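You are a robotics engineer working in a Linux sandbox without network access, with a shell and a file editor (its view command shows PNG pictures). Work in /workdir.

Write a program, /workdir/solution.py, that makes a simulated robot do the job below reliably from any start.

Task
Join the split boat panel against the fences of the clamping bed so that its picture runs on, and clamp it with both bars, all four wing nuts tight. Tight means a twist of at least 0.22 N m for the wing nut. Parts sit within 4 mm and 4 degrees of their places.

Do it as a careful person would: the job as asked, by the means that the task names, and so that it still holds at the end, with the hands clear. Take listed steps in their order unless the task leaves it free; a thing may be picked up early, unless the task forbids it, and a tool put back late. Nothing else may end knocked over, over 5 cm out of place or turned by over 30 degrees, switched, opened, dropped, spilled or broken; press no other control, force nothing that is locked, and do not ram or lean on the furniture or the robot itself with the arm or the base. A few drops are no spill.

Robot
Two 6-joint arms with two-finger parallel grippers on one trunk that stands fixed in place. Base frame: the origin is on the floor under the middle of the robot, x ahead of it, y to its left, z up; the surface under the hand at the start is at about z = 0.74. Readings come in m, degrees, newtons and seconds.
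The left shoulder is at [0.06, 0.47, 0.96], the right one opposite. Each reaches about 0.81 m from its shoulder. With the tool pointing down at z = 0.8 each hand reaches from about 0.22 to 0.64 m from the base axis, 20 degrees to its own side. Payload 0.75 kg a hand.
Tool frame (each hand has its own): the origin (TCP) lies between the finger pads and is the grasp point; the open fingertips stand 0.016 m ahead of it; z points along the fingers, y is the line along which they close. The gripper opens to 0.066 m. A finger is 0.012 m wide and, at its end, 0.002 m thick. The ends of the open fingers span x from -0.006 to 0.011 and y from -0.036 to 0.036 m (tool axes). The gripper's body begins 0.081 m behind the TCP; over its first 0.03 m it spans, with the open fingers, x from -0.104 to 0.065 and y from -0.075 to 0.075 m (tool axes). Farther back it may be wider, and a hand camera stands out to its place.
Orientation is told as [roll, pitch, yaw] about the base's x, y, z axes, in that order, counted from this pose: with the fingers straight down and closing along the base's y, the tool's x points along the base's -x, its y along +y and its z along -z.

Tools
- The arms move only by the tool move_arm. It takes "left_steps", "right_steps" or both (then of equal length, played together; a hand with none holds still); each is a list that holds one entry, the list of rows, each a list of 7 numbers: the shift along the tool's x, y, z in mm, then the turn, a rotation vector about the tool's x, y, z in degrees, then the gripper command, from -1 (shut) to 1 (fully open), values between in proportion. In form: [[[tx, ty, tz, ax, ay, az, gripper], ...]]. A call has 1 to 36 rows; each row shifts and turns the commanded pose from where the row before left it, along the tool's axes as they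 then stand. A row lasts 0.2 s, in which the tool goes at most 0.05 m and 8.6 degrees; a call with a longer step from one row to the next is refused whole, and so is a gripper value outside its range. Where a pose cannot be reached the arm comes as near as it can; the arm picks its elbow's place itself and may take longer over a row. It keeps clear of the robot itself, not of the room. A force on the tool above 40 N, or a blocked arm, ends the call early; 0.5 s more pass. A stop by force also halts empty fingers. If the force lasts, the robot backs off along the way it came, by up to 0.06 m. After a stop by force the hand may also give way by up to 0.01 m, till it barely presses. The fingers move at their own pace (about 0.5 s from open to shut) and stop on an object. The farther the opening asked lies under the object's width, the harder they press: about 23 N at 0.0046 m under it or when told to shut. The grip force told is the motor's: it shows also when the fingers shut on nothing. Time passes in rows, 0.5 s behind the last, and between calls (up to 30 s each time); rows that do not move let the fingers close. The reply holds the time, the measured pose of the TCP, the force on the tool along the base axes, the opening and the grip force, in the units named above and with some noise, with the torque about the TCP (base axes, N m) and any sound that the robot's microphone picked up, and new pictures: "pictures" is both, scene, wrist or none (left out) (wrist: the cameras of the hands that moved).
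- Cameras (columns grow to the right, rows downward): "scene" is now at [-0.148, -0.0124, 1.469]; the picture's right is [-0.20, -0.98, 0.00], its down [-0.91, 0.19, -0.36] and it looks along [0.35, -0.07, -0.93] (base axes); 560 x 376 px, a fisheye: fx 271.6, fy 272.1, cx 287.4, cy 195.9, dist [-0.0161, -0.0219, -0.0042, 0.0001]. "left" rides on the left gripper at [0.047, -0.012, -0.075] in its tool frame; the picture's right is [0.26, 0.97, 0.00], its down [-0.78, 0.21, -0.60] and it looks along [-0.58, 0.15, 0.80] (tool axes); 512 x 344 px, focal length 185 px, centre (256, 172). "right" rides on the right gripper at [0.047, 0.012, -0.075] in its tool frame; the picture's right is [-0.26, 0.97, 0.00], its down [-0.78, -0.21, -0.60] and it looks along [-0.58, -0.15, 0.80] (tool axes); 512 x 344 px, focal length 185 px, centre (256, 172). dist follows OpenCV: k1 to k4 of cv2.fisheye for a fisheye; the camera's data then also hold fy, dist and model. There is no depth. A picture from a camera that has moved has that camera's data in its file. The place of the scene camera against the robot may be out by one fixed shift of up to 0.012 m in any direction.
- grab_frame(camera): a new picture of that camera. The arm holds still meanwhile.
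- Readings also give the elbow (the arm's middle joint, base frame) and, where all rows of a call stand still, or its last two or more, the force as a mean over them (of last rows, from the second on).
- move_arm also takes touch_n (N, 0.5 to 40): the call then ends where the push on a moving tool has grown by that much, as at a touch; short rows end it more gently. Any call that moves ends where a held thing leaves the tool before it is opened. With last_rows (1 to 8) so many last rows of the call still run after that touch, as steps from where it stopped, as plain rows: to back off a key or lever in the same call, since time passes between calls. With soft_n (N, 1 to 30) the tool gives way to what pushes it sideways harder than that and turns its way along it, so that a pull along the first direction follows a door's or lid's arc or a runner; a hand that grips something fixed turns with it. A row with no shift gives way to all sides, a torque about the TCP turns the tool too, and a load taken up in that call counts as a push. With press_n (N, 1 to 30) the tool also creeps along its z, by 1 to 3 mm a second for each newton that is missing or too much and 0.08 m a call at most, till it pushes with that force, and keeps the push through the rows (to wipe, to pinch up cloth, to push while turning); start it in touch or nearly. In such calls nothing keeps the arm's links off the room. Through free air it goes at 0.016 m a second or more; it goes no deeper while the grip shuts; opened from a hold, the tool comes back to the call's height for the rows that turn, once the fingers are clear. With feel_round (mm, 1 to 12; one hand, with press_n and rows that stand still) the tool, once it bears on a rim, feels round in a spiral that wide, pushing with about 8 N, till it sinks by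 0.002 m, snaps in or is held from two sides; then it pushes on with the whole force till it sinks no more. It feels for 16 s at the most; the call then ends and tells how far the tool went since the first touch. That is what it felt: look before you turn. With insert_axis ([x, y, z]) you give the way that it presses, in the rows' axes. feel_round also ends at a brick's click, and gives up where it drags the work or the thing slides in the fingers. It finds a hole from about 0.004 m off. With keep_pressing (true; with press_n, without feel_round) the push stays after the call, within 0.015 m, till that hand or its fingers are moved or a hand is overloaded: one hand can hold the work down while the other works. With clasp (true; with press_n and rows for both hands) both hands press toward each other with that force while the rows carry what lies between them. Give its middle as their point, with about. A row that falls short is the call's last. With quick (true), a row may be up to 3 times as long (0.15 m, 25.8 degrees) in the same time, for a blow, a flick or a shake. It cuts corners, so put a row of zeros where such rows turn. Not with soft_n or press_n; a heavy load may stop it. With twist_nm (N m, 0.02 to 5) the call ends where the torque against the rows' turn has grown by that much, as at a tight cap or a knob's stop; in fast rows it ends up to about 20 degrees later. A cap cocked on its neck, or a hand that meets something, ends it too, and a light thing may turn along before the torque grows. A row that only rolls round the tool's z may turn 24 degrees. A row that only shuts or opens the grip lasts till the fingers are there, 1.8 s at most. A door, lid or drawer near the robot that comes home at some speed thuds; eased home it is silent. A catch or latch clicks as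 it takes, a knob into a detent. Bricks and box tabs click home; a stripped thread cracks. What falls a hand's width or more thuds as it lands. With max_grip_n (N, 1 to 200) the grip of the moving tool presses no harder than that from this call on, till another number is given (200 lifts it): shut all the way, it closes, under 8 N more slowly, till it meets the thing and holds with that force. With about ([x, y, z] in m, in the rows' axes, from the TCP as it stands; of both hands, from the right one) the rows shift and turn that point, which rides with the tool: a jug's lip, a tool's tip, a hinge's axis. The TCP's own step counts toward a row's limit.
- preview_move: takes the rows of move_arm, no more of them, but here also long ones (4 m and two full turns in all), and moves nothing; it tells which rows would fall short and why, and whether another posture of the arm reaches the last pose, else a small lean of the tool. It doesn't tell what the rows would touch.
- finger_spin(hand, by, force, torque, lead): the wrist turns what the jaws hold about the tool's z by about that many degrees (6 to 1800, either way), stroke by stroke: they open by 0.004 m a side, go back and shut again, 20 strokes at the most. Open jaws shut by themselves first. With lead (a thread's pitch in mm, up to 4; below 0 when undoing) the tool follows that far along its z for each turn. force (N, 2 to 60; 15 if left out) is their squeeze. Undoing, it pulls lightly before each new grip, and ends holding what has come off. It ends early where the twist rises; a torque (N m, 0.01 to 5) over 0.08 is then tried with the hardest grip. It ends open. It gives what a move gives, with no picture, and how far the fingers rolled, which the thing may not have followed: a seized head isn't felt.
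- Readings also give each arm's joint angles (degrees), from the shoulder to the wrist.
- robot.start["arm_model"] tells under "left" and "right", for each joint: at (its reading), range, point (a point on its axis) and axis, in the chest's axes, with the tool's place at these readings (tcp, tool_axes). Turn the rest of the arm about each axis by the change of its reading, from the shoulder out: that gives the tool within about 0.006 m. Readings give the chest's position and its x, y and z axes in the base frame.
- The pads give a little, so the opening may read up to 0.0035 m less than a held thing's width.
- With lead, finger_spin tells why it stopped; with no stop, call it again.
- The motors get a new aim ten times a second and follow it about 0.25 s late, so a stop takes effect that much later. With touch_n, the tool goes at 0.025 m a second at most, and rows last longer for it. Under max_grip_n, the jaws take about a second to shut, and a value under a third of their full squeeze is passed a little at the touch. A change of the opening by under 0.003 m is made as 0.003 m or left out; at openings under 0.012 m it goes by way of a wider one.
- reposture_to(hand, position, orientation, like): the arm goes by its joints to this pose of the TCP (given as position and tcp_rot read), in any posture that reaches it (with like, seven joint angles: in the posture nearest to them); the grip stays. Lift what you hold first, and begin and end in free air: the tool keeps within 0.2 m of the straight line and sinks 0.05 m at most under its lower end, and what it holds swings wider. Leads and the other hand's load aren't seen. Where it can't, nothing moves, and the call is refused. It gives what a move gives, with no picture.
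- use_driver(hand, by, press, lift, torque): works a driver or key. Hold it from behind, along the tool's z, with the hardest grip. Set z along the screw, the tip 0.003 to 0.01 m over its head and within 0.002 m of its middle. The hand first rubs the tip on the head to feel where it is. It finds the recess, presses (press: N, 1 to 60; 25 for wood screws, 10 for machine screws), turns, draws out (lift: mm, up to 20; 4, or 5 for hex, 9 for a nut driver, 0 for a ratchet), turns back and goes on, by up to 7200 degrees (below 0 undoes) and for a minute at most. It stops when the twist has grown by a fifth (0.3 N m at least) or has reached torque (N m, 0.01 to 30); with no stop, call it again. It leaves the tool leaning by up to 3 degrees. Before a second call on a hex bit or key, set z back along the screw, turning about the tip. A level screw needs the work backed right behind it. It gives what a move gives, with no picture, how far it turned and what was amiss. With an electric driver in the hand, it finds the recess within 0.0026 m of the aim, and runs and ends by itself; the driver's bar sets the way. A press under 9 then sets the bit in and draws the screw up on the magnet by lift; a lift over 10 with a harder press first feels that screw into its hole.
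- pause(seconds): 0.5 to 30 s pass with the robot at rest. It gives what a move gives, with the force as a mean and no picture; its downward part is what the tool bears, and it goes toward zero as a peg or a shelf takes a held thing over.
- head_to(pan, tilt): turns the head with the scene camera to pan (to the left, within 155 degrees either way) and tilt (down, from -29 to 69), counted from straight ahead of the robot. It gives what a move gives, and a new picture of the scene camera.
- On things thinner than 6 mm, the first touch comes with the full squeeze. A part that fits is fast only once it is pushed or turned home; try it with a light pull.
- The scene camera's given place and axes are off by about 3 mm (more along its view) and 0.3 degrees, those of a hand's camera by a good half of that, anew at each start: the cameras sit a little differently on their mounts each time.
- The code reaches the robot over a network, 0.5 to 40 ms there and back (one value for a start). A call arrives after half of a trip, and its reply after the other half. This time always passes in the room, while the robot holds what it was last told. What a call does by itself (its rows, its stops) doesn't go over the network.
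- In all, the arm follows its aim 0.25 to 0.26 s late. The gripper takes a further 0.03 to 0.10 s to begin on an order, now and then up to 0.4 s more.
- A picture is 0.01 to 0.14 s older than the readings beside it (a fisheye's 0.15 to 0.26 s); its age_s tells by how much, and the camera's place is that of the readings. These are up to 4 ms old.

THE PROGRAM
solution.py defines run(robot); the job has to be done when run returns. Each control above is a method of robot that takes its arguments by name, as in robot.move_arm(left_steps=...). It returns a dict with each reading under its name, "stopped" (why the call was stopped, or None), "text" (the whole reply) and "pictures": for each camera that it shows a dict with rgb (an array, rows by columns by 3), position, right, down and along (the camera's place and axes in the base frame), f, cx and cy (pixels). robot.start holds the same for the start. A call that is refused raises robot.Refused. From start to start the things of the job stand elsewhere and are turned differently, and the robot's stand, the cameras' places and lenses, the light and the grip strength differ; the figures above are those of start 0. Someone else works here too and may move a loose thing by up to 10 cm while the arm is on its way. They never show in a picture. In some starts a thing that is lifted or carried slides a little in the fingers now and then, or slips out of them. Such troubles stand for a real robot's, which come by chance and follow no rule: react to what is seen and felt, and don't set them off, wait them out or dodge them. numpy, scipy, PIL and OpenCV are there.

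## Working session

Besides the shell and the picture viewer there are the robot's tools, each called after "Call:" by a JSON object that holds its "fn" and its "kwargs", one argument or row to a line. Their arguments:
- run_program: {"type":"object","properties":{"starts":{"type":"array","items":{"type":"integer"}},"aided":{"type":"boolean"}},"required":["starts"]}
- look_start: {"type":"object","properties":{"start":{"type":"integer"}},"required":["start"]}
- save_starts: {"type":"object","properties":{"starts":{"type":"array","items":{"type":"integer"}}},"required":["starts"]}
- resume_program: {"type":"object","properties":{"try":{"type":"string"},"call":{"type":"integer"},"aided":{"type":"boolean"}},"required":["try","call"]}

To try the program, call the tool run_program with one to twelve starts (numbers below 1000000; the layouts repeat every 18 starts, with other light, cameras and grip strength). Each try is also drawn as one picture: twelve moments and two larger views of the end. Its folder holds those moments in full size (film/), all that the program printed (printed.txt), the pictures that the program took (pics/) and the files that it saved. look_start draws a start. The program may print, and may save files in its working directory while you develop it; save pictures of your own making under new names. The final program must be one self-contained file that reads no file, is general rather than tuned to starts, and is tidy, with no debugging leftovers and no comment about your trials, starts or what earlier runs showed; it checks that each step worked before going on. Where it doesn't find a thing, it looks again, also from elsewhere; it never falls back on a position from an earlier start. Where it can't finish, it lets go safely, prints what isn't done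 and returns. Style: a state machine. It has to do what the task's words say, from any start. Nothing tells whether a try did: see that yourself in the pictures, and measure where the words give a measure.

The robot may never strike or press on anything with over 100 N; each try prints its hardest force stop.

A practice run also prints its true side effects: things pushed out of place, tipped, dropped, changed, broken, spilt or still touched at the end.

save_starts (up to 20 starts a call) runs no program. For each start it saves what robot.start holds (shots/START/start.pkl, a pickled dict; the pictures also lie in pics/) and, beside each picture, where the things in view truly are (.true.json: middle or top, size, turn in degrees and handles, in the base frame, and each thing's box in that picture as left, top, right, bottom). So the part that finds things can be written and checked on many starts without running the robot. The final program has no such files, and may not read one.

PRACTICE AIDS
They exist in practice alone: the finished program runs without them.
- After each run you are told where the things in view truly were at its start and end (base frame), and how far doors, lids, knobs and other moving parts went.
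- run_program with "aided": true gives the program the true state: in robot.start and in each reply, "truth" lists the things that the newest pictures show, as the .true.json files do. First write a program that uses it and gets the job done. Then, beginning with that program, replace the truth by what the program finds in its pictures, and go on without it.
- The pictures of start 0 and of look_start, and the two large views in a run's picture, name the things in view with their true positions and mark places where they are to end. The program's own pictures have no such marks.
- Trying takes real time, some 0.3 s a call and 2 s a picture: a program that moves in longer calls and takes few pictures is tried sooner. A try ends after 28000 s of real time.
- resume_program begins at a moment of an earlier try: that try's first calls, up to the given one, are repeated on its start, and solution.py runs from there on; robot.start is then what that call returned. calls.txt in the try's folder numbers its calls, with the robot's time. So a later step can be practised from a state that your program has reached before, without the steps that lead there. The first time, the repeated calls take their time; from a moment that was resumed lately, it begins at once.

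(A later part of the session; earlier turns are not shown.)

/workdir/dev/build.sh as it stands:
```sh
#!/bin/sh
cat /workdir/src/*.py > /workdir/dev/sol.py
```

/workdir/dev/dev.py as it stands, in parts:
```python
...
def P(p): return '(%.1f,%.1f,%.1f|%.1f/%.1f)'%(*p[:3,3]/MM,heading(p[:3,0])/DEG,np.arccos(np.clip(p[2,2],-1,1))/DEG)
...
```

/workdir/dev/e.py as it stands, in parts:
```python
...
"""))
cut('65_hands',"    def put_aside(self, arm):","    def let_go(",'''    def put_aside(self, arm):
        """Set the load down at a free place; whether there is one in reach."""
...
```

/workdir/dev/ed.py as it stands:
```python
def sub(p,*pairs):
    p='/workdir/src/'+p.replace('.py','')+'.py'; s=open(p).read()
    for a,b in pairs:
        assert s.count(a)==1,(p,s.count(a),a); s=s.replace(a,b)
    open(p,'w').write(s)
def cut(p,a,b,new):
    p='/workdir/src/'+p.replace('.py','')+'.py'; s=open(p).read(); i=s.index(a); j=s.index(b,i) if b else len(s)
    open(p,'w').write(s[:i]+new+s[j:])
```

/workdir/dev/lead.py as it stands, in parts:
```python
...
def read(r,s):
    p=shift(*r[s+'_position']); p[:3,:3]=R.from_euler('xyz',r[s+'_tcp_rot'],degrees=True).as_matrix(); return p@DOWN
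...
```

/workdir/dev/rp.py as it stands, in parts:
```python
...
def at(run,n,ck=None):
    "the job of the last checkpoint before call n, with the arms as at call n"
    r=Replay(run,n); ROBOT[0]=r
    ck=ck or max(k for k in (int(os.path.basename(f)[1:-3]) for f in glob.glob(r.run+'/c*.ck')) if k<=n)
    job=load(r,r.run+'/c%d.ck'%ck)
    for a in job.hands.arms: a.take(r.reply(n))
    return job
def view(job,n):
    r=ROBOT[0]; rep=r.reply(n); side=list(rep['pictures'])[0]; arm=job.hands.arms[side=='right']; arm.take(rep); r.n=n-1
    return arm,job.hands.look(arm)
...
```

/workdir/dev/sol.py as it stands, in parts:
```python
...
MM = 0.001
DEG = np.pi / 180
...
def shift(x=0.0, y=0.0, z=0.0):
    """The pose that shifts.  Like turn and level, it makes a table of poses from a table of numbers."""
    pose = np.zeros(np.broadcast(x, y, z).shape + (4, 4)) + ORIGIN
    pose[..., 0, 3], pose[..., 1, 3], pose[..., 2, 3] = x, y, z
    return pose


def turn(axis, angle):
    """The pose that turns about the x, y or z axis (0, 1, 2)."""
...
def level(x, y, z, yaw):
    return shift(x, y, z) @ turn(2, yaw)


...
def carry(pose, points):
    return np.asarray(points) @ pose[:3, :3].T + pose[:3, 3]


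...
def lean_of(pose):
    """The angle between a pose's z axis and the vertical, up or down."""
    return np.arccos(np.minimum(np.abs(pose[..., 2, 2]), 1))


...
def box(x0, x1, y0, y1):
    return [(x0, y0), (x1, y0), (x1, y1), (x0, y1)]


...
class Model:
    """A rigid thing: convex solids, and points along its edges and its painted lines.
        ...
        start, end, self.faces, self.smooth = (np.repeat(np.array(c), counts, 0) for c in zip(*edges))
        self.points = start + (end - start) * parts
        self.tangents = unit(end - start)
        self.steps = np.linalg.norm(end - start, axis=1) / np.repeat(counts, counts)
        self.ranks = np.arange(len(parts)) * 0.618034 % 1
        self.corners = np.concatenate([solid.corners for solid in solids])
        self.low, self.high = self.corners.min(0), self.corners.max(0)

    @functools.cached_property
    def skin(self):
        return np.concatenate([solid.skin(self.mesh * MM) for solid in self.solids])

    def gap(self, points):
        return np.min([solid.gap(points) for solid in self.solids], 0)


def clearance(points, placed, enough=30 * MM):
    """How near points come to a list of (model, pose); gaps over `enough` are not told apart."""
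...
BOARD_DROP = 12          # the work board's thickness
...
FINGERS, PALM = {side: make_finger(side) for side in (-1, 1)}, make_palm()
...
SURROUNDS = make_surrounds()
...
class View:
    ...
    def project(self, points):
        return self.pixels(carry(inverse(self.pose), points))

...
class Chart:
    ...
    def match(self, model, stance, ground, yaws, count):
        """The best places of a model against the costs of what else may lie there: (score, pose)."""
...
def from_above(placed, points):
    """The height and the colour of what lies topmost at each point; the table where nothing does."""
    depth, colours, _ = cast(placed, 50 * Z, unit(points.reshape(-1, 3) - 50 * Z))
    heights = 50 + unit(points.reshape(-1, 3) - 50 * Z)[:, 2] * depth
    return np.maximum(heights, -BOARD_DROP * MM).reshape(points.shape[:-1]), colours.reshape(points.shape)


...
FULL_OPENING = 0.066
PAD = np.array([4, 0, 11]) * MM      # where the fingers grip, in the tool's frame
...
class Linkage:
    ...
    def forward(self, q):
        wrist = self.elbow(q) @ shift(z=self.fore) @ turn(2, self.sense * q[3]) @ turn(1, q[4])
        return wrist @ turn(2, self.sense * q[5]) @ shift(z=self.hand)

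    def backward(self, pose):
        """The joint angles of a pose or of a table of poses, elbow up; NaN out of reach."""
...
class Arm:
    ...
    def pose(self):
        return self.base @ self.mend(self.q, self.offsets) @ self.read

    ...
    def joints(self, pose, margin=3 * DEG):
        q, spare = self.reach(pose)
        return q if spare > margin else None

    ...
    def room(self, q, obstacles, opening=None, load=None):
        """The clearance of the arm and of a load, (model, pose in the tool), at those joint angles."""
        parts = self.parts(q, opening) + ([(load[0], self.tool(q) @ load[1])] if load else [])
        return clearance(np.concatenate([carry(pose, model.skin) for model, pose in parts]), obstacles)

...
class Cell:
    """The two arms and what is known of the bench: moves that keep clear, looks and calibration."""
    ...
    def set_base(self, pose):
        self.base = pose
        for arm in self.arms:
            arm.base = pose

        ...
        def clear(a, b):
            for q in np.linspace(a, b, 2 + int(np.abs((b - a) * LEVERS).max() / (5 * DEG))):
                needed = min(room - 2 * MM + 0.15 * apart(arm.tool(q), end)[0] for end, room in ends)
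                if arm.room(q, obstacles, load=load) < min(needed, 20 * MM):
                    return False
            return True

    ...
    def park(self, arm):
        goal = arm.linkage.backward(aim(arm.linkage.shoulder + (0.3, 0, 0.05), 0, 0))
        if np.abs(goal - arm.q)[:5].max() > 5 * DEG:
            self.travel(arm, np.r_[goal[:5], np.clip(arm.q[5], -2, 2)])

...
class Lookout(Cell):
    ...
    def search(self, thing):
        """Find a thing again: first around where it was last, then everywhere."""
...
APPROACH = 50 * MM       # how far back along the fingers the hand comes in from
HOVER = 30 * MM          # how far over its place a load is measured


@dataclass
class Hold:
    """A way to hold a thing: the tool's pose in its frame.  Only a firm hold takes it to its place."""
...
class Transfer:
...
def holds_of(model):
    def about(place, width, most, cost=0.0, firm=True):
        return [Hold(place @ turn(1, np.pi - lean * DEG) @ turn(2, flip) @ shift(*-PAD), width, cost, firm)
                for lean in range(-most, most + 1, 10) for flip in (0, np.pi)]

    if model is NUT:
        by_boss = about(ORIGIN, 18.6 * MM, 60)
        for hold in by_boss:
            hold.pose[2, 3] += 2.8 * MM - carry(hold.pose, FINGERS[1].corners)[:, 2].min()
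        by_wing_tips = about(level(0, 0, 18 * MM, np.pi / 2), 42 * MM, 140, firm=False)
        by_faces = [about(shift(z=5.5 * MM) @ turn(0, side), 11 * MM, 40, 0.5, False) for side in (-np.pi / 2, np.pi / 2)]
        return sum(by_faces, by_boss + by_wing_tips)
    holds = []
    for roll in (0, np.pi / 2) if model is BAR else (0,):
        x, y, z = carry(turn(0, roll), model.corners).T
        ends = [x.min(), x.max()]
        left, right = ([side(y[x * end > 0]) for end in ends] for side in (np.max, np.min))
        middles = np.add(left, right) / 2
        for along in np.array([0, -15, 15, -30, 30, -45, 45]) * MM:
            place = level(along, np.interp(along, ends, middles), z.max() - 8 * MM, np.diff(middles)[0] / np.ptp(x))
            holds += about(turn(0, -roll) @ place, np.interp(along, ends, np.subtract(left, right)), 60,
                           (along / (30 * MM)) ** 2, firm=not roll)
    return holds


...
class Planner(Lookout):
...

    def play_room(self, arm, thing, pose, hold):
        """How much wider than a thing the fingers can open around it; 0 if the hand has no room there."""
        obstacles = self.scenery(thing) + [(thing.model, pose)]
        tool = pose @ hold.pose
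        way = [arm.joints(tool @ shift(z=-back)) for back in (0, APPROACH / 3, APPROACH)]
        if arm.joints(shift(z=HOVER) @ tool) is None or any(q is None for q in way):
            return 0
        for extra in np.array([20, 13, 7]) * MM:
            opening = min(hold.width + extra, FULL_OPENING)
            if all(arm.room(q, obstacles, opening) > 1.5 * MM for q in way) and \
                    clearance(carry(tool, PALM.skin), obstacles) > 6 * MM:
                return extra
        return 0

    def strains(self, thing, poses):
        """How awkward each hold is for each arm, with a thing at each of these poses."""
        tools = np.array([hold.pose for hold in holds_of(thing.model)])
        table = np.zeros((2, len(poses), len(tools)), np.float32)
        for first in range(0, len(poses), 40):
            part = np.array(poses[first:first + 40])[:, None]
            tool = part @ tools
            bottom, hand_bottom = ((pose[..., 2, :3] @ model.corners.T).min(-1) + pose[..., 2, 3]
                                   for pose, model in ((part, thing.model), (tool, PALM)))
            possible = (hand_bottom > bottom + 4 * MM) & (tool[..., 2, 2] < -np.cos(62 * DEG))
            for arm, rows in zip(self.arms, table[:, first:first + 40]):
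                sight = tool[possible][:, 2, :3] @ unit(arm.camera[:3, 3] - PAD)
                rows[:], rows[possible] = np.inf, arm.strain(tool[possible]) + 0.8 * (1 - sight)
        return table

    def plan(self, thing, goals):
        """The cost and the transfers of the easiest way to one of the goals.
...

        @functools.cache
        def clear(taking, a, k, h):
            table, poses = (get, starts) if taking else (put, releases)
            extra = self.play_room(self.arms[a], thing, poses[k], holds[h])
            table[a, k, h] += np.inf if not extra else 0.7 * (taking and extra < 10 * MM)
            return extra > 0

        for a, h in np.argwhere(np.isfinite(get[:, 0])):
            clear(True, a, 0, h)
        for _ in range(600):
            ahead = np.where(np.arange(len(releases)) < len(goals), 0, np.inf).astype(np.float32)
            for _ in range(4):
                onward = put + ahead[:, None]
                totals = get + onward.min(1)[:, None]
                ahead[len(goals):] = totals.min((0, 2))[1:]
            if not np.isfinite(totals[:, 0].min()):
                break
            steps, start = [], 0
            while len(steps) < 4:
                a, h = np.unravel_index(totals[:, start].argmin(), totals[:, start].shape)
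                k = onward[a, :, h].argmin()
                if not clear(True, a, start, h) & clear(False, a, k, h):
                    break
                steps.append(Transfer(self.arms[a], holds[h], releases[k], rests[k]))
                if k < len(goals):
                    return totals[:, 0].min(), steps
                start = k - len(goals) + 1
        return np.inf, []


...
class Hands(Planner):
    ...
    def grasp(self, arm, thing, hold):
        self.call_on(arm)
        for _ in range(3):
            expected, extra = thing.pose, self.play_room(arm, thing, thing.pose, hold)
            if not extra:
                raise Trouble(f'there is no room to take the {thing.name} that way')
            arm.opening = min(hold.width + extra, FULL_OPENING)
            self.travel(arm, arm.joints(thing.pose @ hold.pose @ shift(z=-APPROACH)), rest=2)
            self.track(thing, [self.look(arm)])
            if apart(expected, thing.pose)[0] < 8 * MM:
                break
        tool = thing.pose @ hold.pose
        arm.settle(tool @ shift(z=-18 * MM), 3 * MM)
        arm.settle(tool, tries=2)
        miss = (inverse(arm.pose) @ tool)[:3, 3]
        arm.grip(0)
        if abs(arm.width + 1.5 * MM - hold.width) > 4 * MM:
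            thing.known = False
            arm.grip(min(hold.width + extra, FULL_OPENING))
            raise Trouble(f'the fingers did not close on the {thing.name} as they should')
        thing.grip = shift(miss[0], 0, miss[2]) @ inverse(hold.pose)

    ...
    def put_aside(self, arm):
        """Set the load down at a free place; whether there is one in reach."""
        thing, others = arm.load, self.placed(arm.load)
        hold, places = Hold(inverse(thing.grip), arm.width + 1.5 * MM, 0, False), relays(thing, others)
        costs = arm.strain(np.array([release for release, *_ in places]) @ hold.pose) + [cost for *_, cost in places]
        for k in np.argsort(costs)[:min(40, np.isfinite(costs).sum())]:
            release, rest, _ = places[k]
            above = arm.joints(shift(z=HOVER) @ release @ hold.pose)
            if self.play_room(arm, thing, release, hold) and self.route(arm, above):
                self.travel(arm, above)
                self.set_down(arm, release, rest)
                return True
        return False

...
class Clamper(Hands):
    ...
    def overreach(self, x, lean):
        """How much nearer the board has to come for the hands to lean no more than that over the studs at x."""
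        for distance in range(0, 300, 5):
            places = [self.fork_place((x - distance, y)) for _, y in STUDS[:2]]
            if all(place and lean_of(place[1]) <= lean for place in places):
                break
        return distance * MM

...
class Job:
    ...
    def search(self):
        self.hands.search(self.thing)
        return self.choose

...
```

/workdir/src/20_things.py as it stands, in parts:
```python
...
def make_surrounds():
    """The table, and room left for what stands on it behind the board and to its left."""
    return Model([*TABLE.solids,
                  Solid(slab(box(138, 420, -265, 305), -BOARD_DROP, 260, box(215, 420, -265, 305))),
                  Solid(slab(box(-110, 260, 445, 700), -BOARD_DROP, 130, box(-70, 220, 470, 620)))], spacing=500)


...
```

View /workdir/v/a.png

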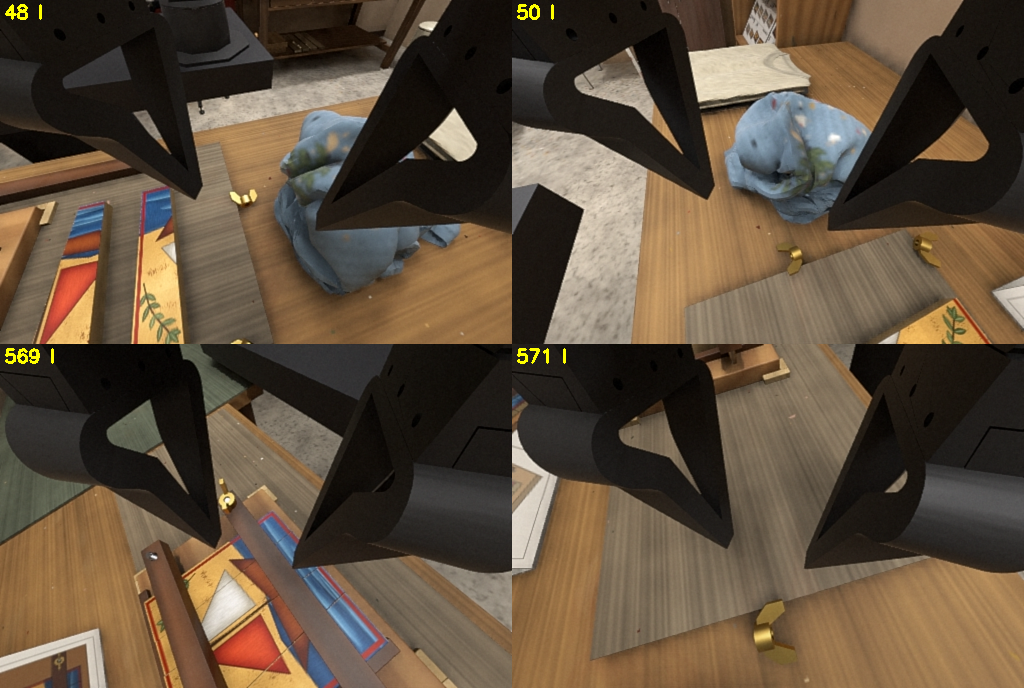

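```bash
cd /workdir/dev; cat > /tmp/e2.py <<'EOF'
from ed import *
sub('20_things',("box(-110, 260, 445, 700), -BOARD_DROP, 130, box(-70, 220, 470, 620))","box(-100, 130, 452, 710), -BOARD_DROP, 132, box(-55, 75, 495, 630))"))
sub('60_plan',
('''    def about(place, width, most, cost=0.0, firm=True):
        return [Hold(place @ turn(1, np.pi - lean * DEG) @ turn(2, flip) @ shift(*-PAD), width, cost, firm)
''','''    def about(place, width, most, cost=0.0, firm=True, back=0):
        return [Hold(place @ turn(1, np.pi - lean * DEG) @ turn(2, flip) @ shift(*-PAD - back * MM * Z), width, cost, firm)
'''),
('''        by_faces = [about(shift(z=5.5 * MM) @ turn(0, side), 11 * MM, 40, 0.5, False) for side in (-np.pi / 2, np.pi / 2)]
''','''        by_faces = [about(shift(z=5.5 * MM) @ turn(0, side * DEG), 11 * MM, 50, 0.5 + 0.1 * back, False, back)
                    for side in (-90, 90) for back in (1, 4.5)]
'''))
cut('60_plan','    def play_room(','    def strains(','''    def play_room(self, arm, thing, pose, hold):
        """How much wider than a thing the fingers can open around it; 0 if the hand has no room there.

        The fingertips may graze what the thing rests on.
        """
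        tool, scenery = pose @ hold.pose, self.scenery(thing)
        way_in = [arm.joints(tool @ shift(z=-back)) for back in (0, APPROACH / 3, APPROACH)]
        way_up = [arm.joints(shift(z=height) @ tool) for height in (HOVER / 2, HOVER)]
        if any(q is None for q in way_in + way_up):
            return 0
        sunk = np.clip(-clearance(carry(pose, thing.model.corners), scenery), 0, 4 * MM)
        scenery = [(model, shift(z=-sunk - 1.5 * MM) @ place) for model, place in scenery]
        if clearance(carry(tool, PALM.skin), scenery) < 7 * MM:
            return 0
        for extra in np.array([20, 13, 7]) * MM:
            opening = min(hold.width + extra, FULL_OPENING)
            if all(arm.room(q, scenery + [(thing.model, pose)], opening) > 1.5 * MM for q in way_in):
                return extra * all(arm.room(q, scenery, hold.width) > 1.5 * MM for q in way_up)
        return 0

''')
EOF
PYTHONPATH=. python3 /tmp/e2.py && sh build.sh; cat rec.py | head -60; python3 - <<'EOF'
from rp import *
job=at('031_start54',61,ck=100)
ims=[]
for n in (44,46,48,50):
    arm,v=view(job,n); im=v.rgb[...,::-1].copy()
    s=SURROUNDS.solids[2]
    for a,b,*_ in s.edges:
        pts=np.linspace(a,b,30); ok=(pts-v.pose[:3,3])@v.pose[:3,2]>0.03
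        for p in v.project(pts[ok]): cv2.circle(im,tuple(int(x) for x in np.clip(p,-999,999)),1,(0,0,255),-1)
    ims.append(im[::-1,::-1])
cv2.imwrite('/workdir/v/a.png',np.vstack([np.hstack(ims[:2]),np.hstack(ims[2:])]))
EOF
```

```text
"dev-only: records everything that passes between the program and the robot"
import pickle, cv2, numpy as np, sys, contextlib, traceback, time
class Rec:
    def __init__(s,robot):
        s._r=robot; s.start=robot.start; s.Refused=robot.Refused; s.log=[]; s.tag=''; s.n=0; s.t=0; s.truth={}
    def __getattr__(s,name):
        f=getattr(s._r,name)
        def g(**kw):
            r=f(**kw); s.n+=1; s.log.append((s.n,name,kw,{k:v for k,v in r.items() if k not in('pictures','text')}))
            if r.get('truth') and r.get('pictures'):
                t=r['truth']; t=t['things'] if isinstance(t,dict) else t
                for n in {x['name'] for x in t}: s.truth[n]=[x for x in t if x['name']==n]
            odd=[l for l in r.get('text','').split('\n') if l and not l.startswith(('left','right','chest','head p','time_s','pictures','taken'))]
            if odd or r.get('stopped'): print('   #',s.n,r.get('stopped'),odd)
            if 'time_s' in r: s.t=r['time_s']
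            return r
        return g
@contextlib.contextmanager
def recorded(robot):
    r=Rec(robot); r.extra={}; old=sys.stdout; sys.stdout=open('out.txt','w',buffering=1); t=time.time()
    try: yield r
    except Exception: traceback.print_exc(file=sys.stdout)
    finally:
        print('real',round(time.time()-t),'cpu',round(time.process_time()))
        sys.stdout=old; pickle.dump((None,r.log,r.extra),open('log.pkl','wb'))
def things(rep,name):
    t=rep['truth']; t=t['things'] if isinstance(t,dict) else t
    return [x for x in t if x['name']==name]
def precal(c,run):
    "dev shortcut: reuse the calibration of an earlier run of the same start"
    k=pickle.load(open('/workdir/runs/%s/log.pkl'%run,'rb'))[2]; c.set_base(k['base'])
    for a,(o,m) in zip(c.arms,k['arms']): a.offsets,a.mount=o,m
import copyreg, io
class _P(pickle.Pickler):
    def persistent_id(s,o):
        import sol
        if isinstance(o,Rec): return 'robot'
        for k,m in models().items():
            if o is m: return k
def models():
    import sol
    return dict(NUT=sol.NUT,BAR=sol.BAR,BENCH=sol.BENCH,SURROUNDS=sol.SURROUNDS,**{n:m for n,(m,_) in sol.PIECES.items()})
class _U(pickle.Unpickler):
    def persistent_load(s,k): return s.robot if k=='robot' else models()[k]
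def save(o,robot,name):
    with open(name+'.ck','wb') as f: _P(f).dump(o)
def load(robot,path):
    with open(path,'rb') as f: u=_U(f); u.robot=robot; return u.load()
```

View /workdir/v/a.png

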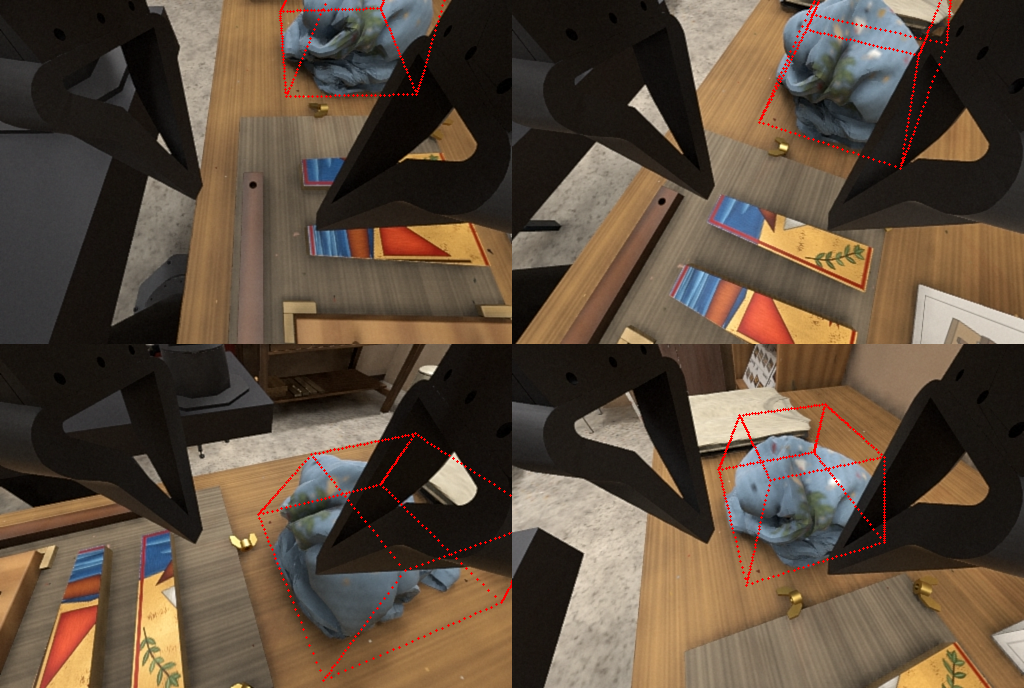

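```bash
cd /workdir/dev; sed -i "s/u.robot=robot; return u.load()/u.robot=robot; o=u.load()\n    if hasattr(o,'hands') and not hasattr(o.hands,'table'): o.hands.table=np.eye(4)\n    return o/" rec.py; cat > nplan.py <<'EOF'
# offline: can the nuts of each layout be planned for? poses are made from the layouts' true middles, yaw and tilt
import re,sys,time
from rp import *
import dev
dev.say=lambda *a:None
job=at('031_start54',100); H=job.hands
for a in H.arms: a.offsets=np.zeros(6); a.q=a.linkage.backward(aim(a.linkage.shoulder+(0.3,0,0.05),0,0)); a.read=a.linkage.forward(a.q)
L={}
for line in open('/workdir/layouts.txt'):
    if line.startswith('---'): k=int(line.split()[1]); L[k]=dict(nuts=[])
    elif 'clamping bed' in line: L[k]['bed']=np.array(eval(re.search(r'\[.*?\]',line)[0]))
    elif 'wing nut' in line:
        m=re.match(r'.*?(\[.*?\]) (\S+) (\S+) (\[.*\])',line); L[k]['nuts'].append((np.array(eval(m[1])),float(m[2]),float(m[3]),eval(m[4])))
def stage(bed,drawn):
    H.set_base(shift(-bed[0]+drawn,-bed[1],-.752)); H.table=shift(drawn)
    for p in job.pieces: p.pose=PIECES[p.name][1]; p.known=True
    for b,x in zip(job.bars,(-55,55)): b.pose=level(x*MM,0,50*MM,np.pi/2); b.known=True
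    for n in job.nuts: n.known=False
def rest(xy,yaw,tilt,spin):
    pose=shift(*xy,0)@turn(2,yaw)@turn(0,tilt)@turn(2,spin)@shift(*-NUT_MIDDLE)
    pts=carry(pose,NUT.skin); hs=from_above([(BENCH,ORIGIN)],pts)[0]; return shift(z=(hs-pts[:,2]).max())@pose
def goals(x,y): return [(level(x*MM,y*MM,STUD_TOP*MM,yaw*DEG-FIRST_TURN),0) for yaw in range(0,360,15)]
if __name__=='__main__':
  rng=np.random.default_rng(int(sys.argv[1])); nut=job.nuts[0]; bad=0; t0=time.time(); N=int(sys.argv[2])
  for i in range(N):
    k=rng.integers(18); bed=L[k]['bed']; stage(bed,0); d=min(H.overreach(FAR,5*DEG),bed[0]-max(bed[0]-.15,.425)) if H.overreach(FAR,11*DEG) else 0
    stage(bed,d); side=rng.choice((-1,1)); edge=rng.random()<.7
    xy=np.array([rng.uniform(-130,135),side*(rng.uniform(405,425) if edge else rng.uniform(290,395))])*MM+(d*edge,0)
    tilt=rng.choice((90,90,118,73)); spin=rng.uniform(-27,27)*(tilt==90)
    cands=[rest(xy,yaw,tilt*DEG,spin*DEG) for yaw in rng.uniform(0,7,8)]
    nut.pose=shift(z=-rng.uniform(0,3)*MM)@min(cands,key=lambda p:round(carry(p,NUT_MIDDLE)[2]*200)); nut.known=True
    c,steps=H.plan(nut,goals(rng.choice((-55,55)),side*115))
    if not steps: bad+=1; print(k,'drawn %d'%(d/MM),P(nut.pose),'spin %d'%spin,'first holds',sum(H.play_room(H.arms[a],nut,nut.pose,holds_of(NUT)[h])>0 for a,h in np.argwhere(np.isfinite(H.strains(nut,[nut.pose])[:,0]))))
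  print('bad',bad,'of',N,'%.1f s each'%((time.time()-t0)/N))
EOF
(python3 nplan.py 1 60 > /tmp/n1.txt 2>&1 &); timeout 560 python3 nplan.py 2 60; sleep 10; cat /tmp/n1.txt
```

```text
17 drawn 98 (121.9,-400.0,-4.6|39.9/90.0) spin 17 first holds 0
9 drawn 150 (108.6,398.7,8.5|-150.0/118.0) spin 0 first holds 0
2 drawn 0 (41.2,402.8,-3.8|-171.5/90.0) spin -22 first holds 0
2 drawn 0 (56.7,401.3,-1.4|-172.2/90.0) spin 21 first holds 0
0 drawn 0 (88.0,405.8,4.6|-141.9/118.0) spin 0 first holds 0
12 drawn 47 (25.2,411.0,-4.5|148.9/90.0) spin -11 first holds 0
11 drawn 85 (190.1,417.8,-3.3|-96.8/90.0) spin 4 first holds 0
10 drawn 65 (85.7,402.3,7.7|138.9/118.0) spin 0 first holds 0
3 drawn 65 (125.8,416.1,-2.7|-104.7/73.0) spin 0 first holds 0
12 drawn 47 (-42.1,413.5,1.1|131.9/118.0) spin 0 first holds 0
2 drawn 0 (54.9,403.8,-5.6|-161.4/90.0) spin -12 first holds 0
bad 11 of 60 1.3 s each
7 drawn 35 (67.6,429.7,-4.5|15.9/90.0) spin 22 first holds 0
0 drawn 0 (-28.9,397.7,9.2|152.6/118.0) spin 0 first holds 0
9 drawn 150 (263.8,-416.7,-3.6|144.3/90.0) spin 13 first holds 0
9 drawn 150 (230.7,425.4,-4.4|64.4/90.0) spin 8 first holds 0
13 drawn 98 (20.3,416.9,-2.2|27.7/90.0) spin -22 first holds 0
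8 drawn 65 (104.4,404.1,-3.6|178.8/90.0) spin 18 first holds 0
bad 6 of 60 1.3 s each
```

```bash
cd /workdir/dev; cat >> nplan.py <<'EOF'
EOF
python3 - <<'EOF'
s=open('nplan.py').read()
s=s.replace("if __name__=='__main__':",'''def why(nut):
    holds=holds_of(NUT); st=H.strains(nut,[nut.pose])[:,0]; rows=[]
    sunk=np.clip(-clearance(carry(nut.pose,NUT.corners),H.scenery(nut)),0,4*MM)+1.5*MM; dn=shift(z=-sunk)
    for a,h in np.argwhere(np.isfinite(st)):
        arm,hold=H.arms[a],holds[h]; tool=nut.pose@hold.pose
        way=[arm.joints(tool@shift(z=-b)) for b in (0,APPROACH/3,APPROACH)]
        if any(q is None for q in way): continue
        r={n:round(min(arm.room(q,o,hold.width+7*MM) for q in way)/MM,1) for n,o in dict(bench=[(BENCH,dn)],table=[(TABLE,dn)],sur=[(Model(SURROUNDS.solids[1:],spacing=500),dn@H.table)],own=[(NUT,nut.pose)]).items()}
        rows.append((-min(r.values()),'    %s w%d lean %d'%(arm.side[0],hold.width/MM,lean_of(tool)/DEG),' '.join('%s %.1f'%x for x in r.items())))
    print('   ',len(rows),'in reach')
    for r in sorted(rows)[:2]: print(*r[1:])
if __name__=='__main__':''')
s=s.replace("[:,0]))))\n  print('bad'","[:,0])))); why(nut)\n  print('bad'")
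open('nplan.py','w').write(s)
EOF
(python3 nplan.py 1 60 > /tmp/n1.txt 2>&1 &); timeout 560 python3 nplan.py 2 60; sleep 10; cat /tmp/n1.txt
```

```text
17 drawn 98 (121.9,-400.0,-4.6|39.9/90.0) spin 17 first holds 0
    44 in reach
    r w11 lean 12 bench -0.3 table 9.8 sur 30.0 own 0.4
    r w11 lean 12 bench -0.3 table 9.8 sur 30.0 own 1.4
9 drawn 150 (108.6,398.7,8.5|-150.0/118.0) spin 0 first holds 0
    35 in reach
    l w11 lean 47 bench 4.5 table 12.4 sur 20.2 own -0.5
    l w11 lean 47 bench 3.9 table 10.0 sur 19.5 own -1.1
2 drawn 0 (41.2,402.8,-3.8|-171.5/90.0) spin -22 first holds 0
    34 in reach
    l w11 lean 2 bench -0.8 table 11.2 sur 0.5 own 0.7
    l w11 lean 42 bench -1.2 table 8.0 sur 3.9 own 1.7
2 drawn 0 (56.7,401.3,-1.4|-172.2/90.0) spin 21 first holds 0
    33 in reach
    l w11 lean 1 bench 0.0 table 12.0 sur 1.1 own 1.7
    l w11 lean 8 bench -0.6 table 11.4 sur 4.5 own 1.4
0 drawn 0 (88.0,405.8,4.6|-141.9/118.0) spin 0 first holds 0
    30 in reach
    l w11 lean 47 bench 5.3 table 8.9 sur 0.1 own 1.2
    l w11 lean 47 bench 5.3 table 8.9 sur 4.3 own -0.5
12 drawn 47 (25.2,411.0,-4.5|148.9/90.0) spin -11 first holds 0
    40 in reach
    l w11 lean 8 bench 2.6 table 10.0 sur 1.8 own 0.7
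    l w11 lean 8 bench 0.8 table 6.6 sur 0.5 own 0.6
11 drawn 85 (190.1,417.8,-3.3|-96.8/90.0) spin 4 first holds 0
    5 in reach
    l w42 lean 11 bench 30.0 table 3.5 sur -23.0 own 3.5
    l w42 lean 20 bench 28.3 table 2.8 sur -26.3 own 3.5
10 drawn 65 (85.7,402.3,7.7|138.9/118.0) spin 0 first holds 0
    33 in reach
    l w42 lean 1 bench -3.4 table 8.6 sur 4.8 own 3.5
    l w42 lean 21 bench -4.1 table 7.2 sur 18.2 own 3.5
3 drawn 65 (125.8,416.1,-2.7|-104.7/73.0) spin 0 first holds 0
    6 in reach
    l w42 lean 17 bench -0.6 table 11.4 sur -4.0 own 3.5
    l w42 lean 7 bench 0.1 table 12.1 sur -8.1 own 3.5
12 drawn 47 (-42.1,413.5,1.1|131.9/118.0) spin 0 first holds 0
    53 in reach
    l w11 lean 47 bench 5.7 table 5.2 sur 5.9 own 1.2
    l w11 lean 40 bench 5.3 table 5.9 sur 1.9 own 0.4
2 drawn 0 (54.9,403.8,-5.6|-161.4/90.0) spin -12 first holds 0
    50 in reach
    l w42 lean 23 bench 0.6 table -0.3 sur 16.0 own 3.5
    l w42 lean 15 bench -0.5 table 0.3 sur 14.7 own 3.5
bad 11 of 60 1.5 s each
7 drawn 35 (67.6,429.7,-4.5|15.9/90.0) spin 22 first holds 0
    50 in reach
    l w11 lean 42 bench 2.8 table 8.1 sur 0.1 own 0.7
    l w11 lean 42 bench 5.4 table 8.1 sur 0.1 own 1.7
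0 drawn 0 (-28.9,397.7,9.2|152.6/118.0) spin 0 first holds 0
    52 in reach
    l w42 lean 21 bench -2.1 table 8.2 sur 21.4 own 3.5
    l w42 lean 21 bench -2.1 table 8.2 sur 25.8 own 3.5
9 drawn 150 (263.8,-416.7,-3.6|144.3/90.0) spin 13 first holds 0
    4 in reach
    r w11 lean 36 bench 30.0 table 5.0 sur 30.0 own -0.4
    r w11 lean 36 bench 22.5 table 5.0 sur 30.0 own -0.8
9 drawn 150 (230.7,425.4,-4.4|64.4/90.0) spin 8 first holds 0
    4 in reach
    l w42 lean 31 bench 30.0 table 0.6 sur -21.5 own 3.5
    l w42 lean 31 bench 30.0 table 0.6 sur -27.3 own 3.5
13 drawn 98 (20.3,416.9,-2.2|27.7/90.0) spin -22 first holds 0
    49 in reach
    l w11 lean 2 bench 1.8 table 11.4 sur 1.7 own 1.7
    l w11 lean 7 bench 1.8 table 11.0 sur 15.8 own 1.4
8 drawn 65 (104.4,404.1,-3.6|178.8/90.0) spin 18 first holds 0
    29 in reach
    l w11 lean 8 bench 0.6 table 10.1 sur 1.1 own 2.2
    l w11 lean 1 bench 0.5 table 10.6 sur 0.8 own 0.7
bad 6 of 60 1.5 s each
```

```bash
cd /workdir; cat > solution.py <<'EOF'
import sys; sys.path.insert(0,'/workdir/dev')
import pickle
from sol import *
def run(robot):
    c=Cell(robot,[]); out=[]
    for a in c.arms: c.park(a)
    for pan,tilt in ((0,50),(40,55),(-40,55)):
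        out.append(robot.head_to(pan=pan,tilt=tilt)['truth'])
    pickle.dump(out,open('truth.pkl','wb'))
EOF
cd dev; cat > /tmp/e3.py <<'EOF'
from ed import *
cut('60_plan','    def play_room(','    def strains(','''    def play_room(self, arm, thing, pose, hold):
        """How much wider than a thing the fingers can open around it, and the cost of so tight a fit.

        The fingertips may graze what the thing rests on.  Without room for the hand the cost is infinite.
        """
        tool, scenery = pose @ hold.pose, self.scenery(thing)
        way_in = [arm.joints(tool @ shift(z=-back)) for back in (0, APPROACH / 3, APPROACH)]
        way_up = [arm.joints(shift(z=height) @ tool) for height in (HOVER / 2, HOVER)]
        if any(q is None for q in way_in + way_up):
            return 0, np.inf
        sunk = np.clip(-clearance(carry(pose, thing.model.corners), scenery), 0, 4 * MM)
        scenery = [(model, shift(z=-sunk - 1.5 * MM) @ place) for model, place in scenery]
        if clearance(carry(tool, PALM.skin), scenery) > 4 * MM:
            for extra, needed, cost in FITS:
                opening = min(hold.width + extra, FULL_OPENING)
                if all(arm.room(q, scenery + [(thing.model, pose)], opening) > needed for q in way_in) \\
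                        and all(arm.room(q, scenery, hold.width) > needed for q in way_up):
                    return extra, cost
        return 0, np.inf

''')
sub('60_plan',("HOVER = 30 * MM          # how far over its place a load is measured\n","""HOVER = 30 * MM          # how far over its place a load is measured
FITS = np.array([(20, 1.5, 0), (13, 1.5, 0), (7, 1.5, 0.7), (7, 0, 4), (7, -2.5, 8)]) * (MM, MM, 1)     # play, room, cost
"""),
('''            extra = self.play_room(self.arms[a], thing, poses[k], holds[h])
            table[a, k, h] += np.inf if not extra else 0.7 * (taking and extra < 10 * MM)
            return extra > 0
''','''            cost = self.play_room(self.arms[a], thing, poses[k], holds[h])[1]
            table[a, k, h] += cost if taking or cost > 1 else 0
'''),
('''        for a, h in np.argwhere(np.isfinite(get[:, 0])):
            clear(True, a, 0, h)
''','''        for a, h in np.argwhere(np.isfinite(get[:, 0])):
            weigh(True, a, 0, h)
'''),
("        @functools.cache\n        def clear(taking, a, k, h):\n","""        weighed = set()

        def weigh(taking, a, k, h):
            \"\"\"Add the cost of the fit to a grasp or a release; whether that has made it much dearer.\"\"\"
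            if (taking, a, k, h) in weighed:
                return False
            weighed.add((taking, a, k, h))
"""),
("            table[a, k, h] += cost if taking or cost > 1 else 0\n","            table[a, k, h] += cost if taking or cost > 1 else 0\n            return cost > 1\n"),
("                if not clear(True, a, start, h) & clear(False, a, k, h):","                if weigh(True, a, start, h) | weigh(False, a, k, h):"),
)
sub('65_hands',("expected, extra = thing.pose, self.play_room(arm, thing, thing.pose, hold)","expected, (extra, _) = thing.pose, self.play_room(arm, thing, thing.pose, hold)"),
("if self.play_room(arm, thing, release, hold) and self.route","if self.play_room(arm, thing, release, hold)[1] < 1 and self.route"))
EOF
PYTHONPATH=. python3 /tmp/e3.py && sh build.sh; sed -i 's/holds_of(NUT)\[h\])>0/holds_of(NUT)[h])[0]>0/' nplan.py
```

```text
(no output)
```

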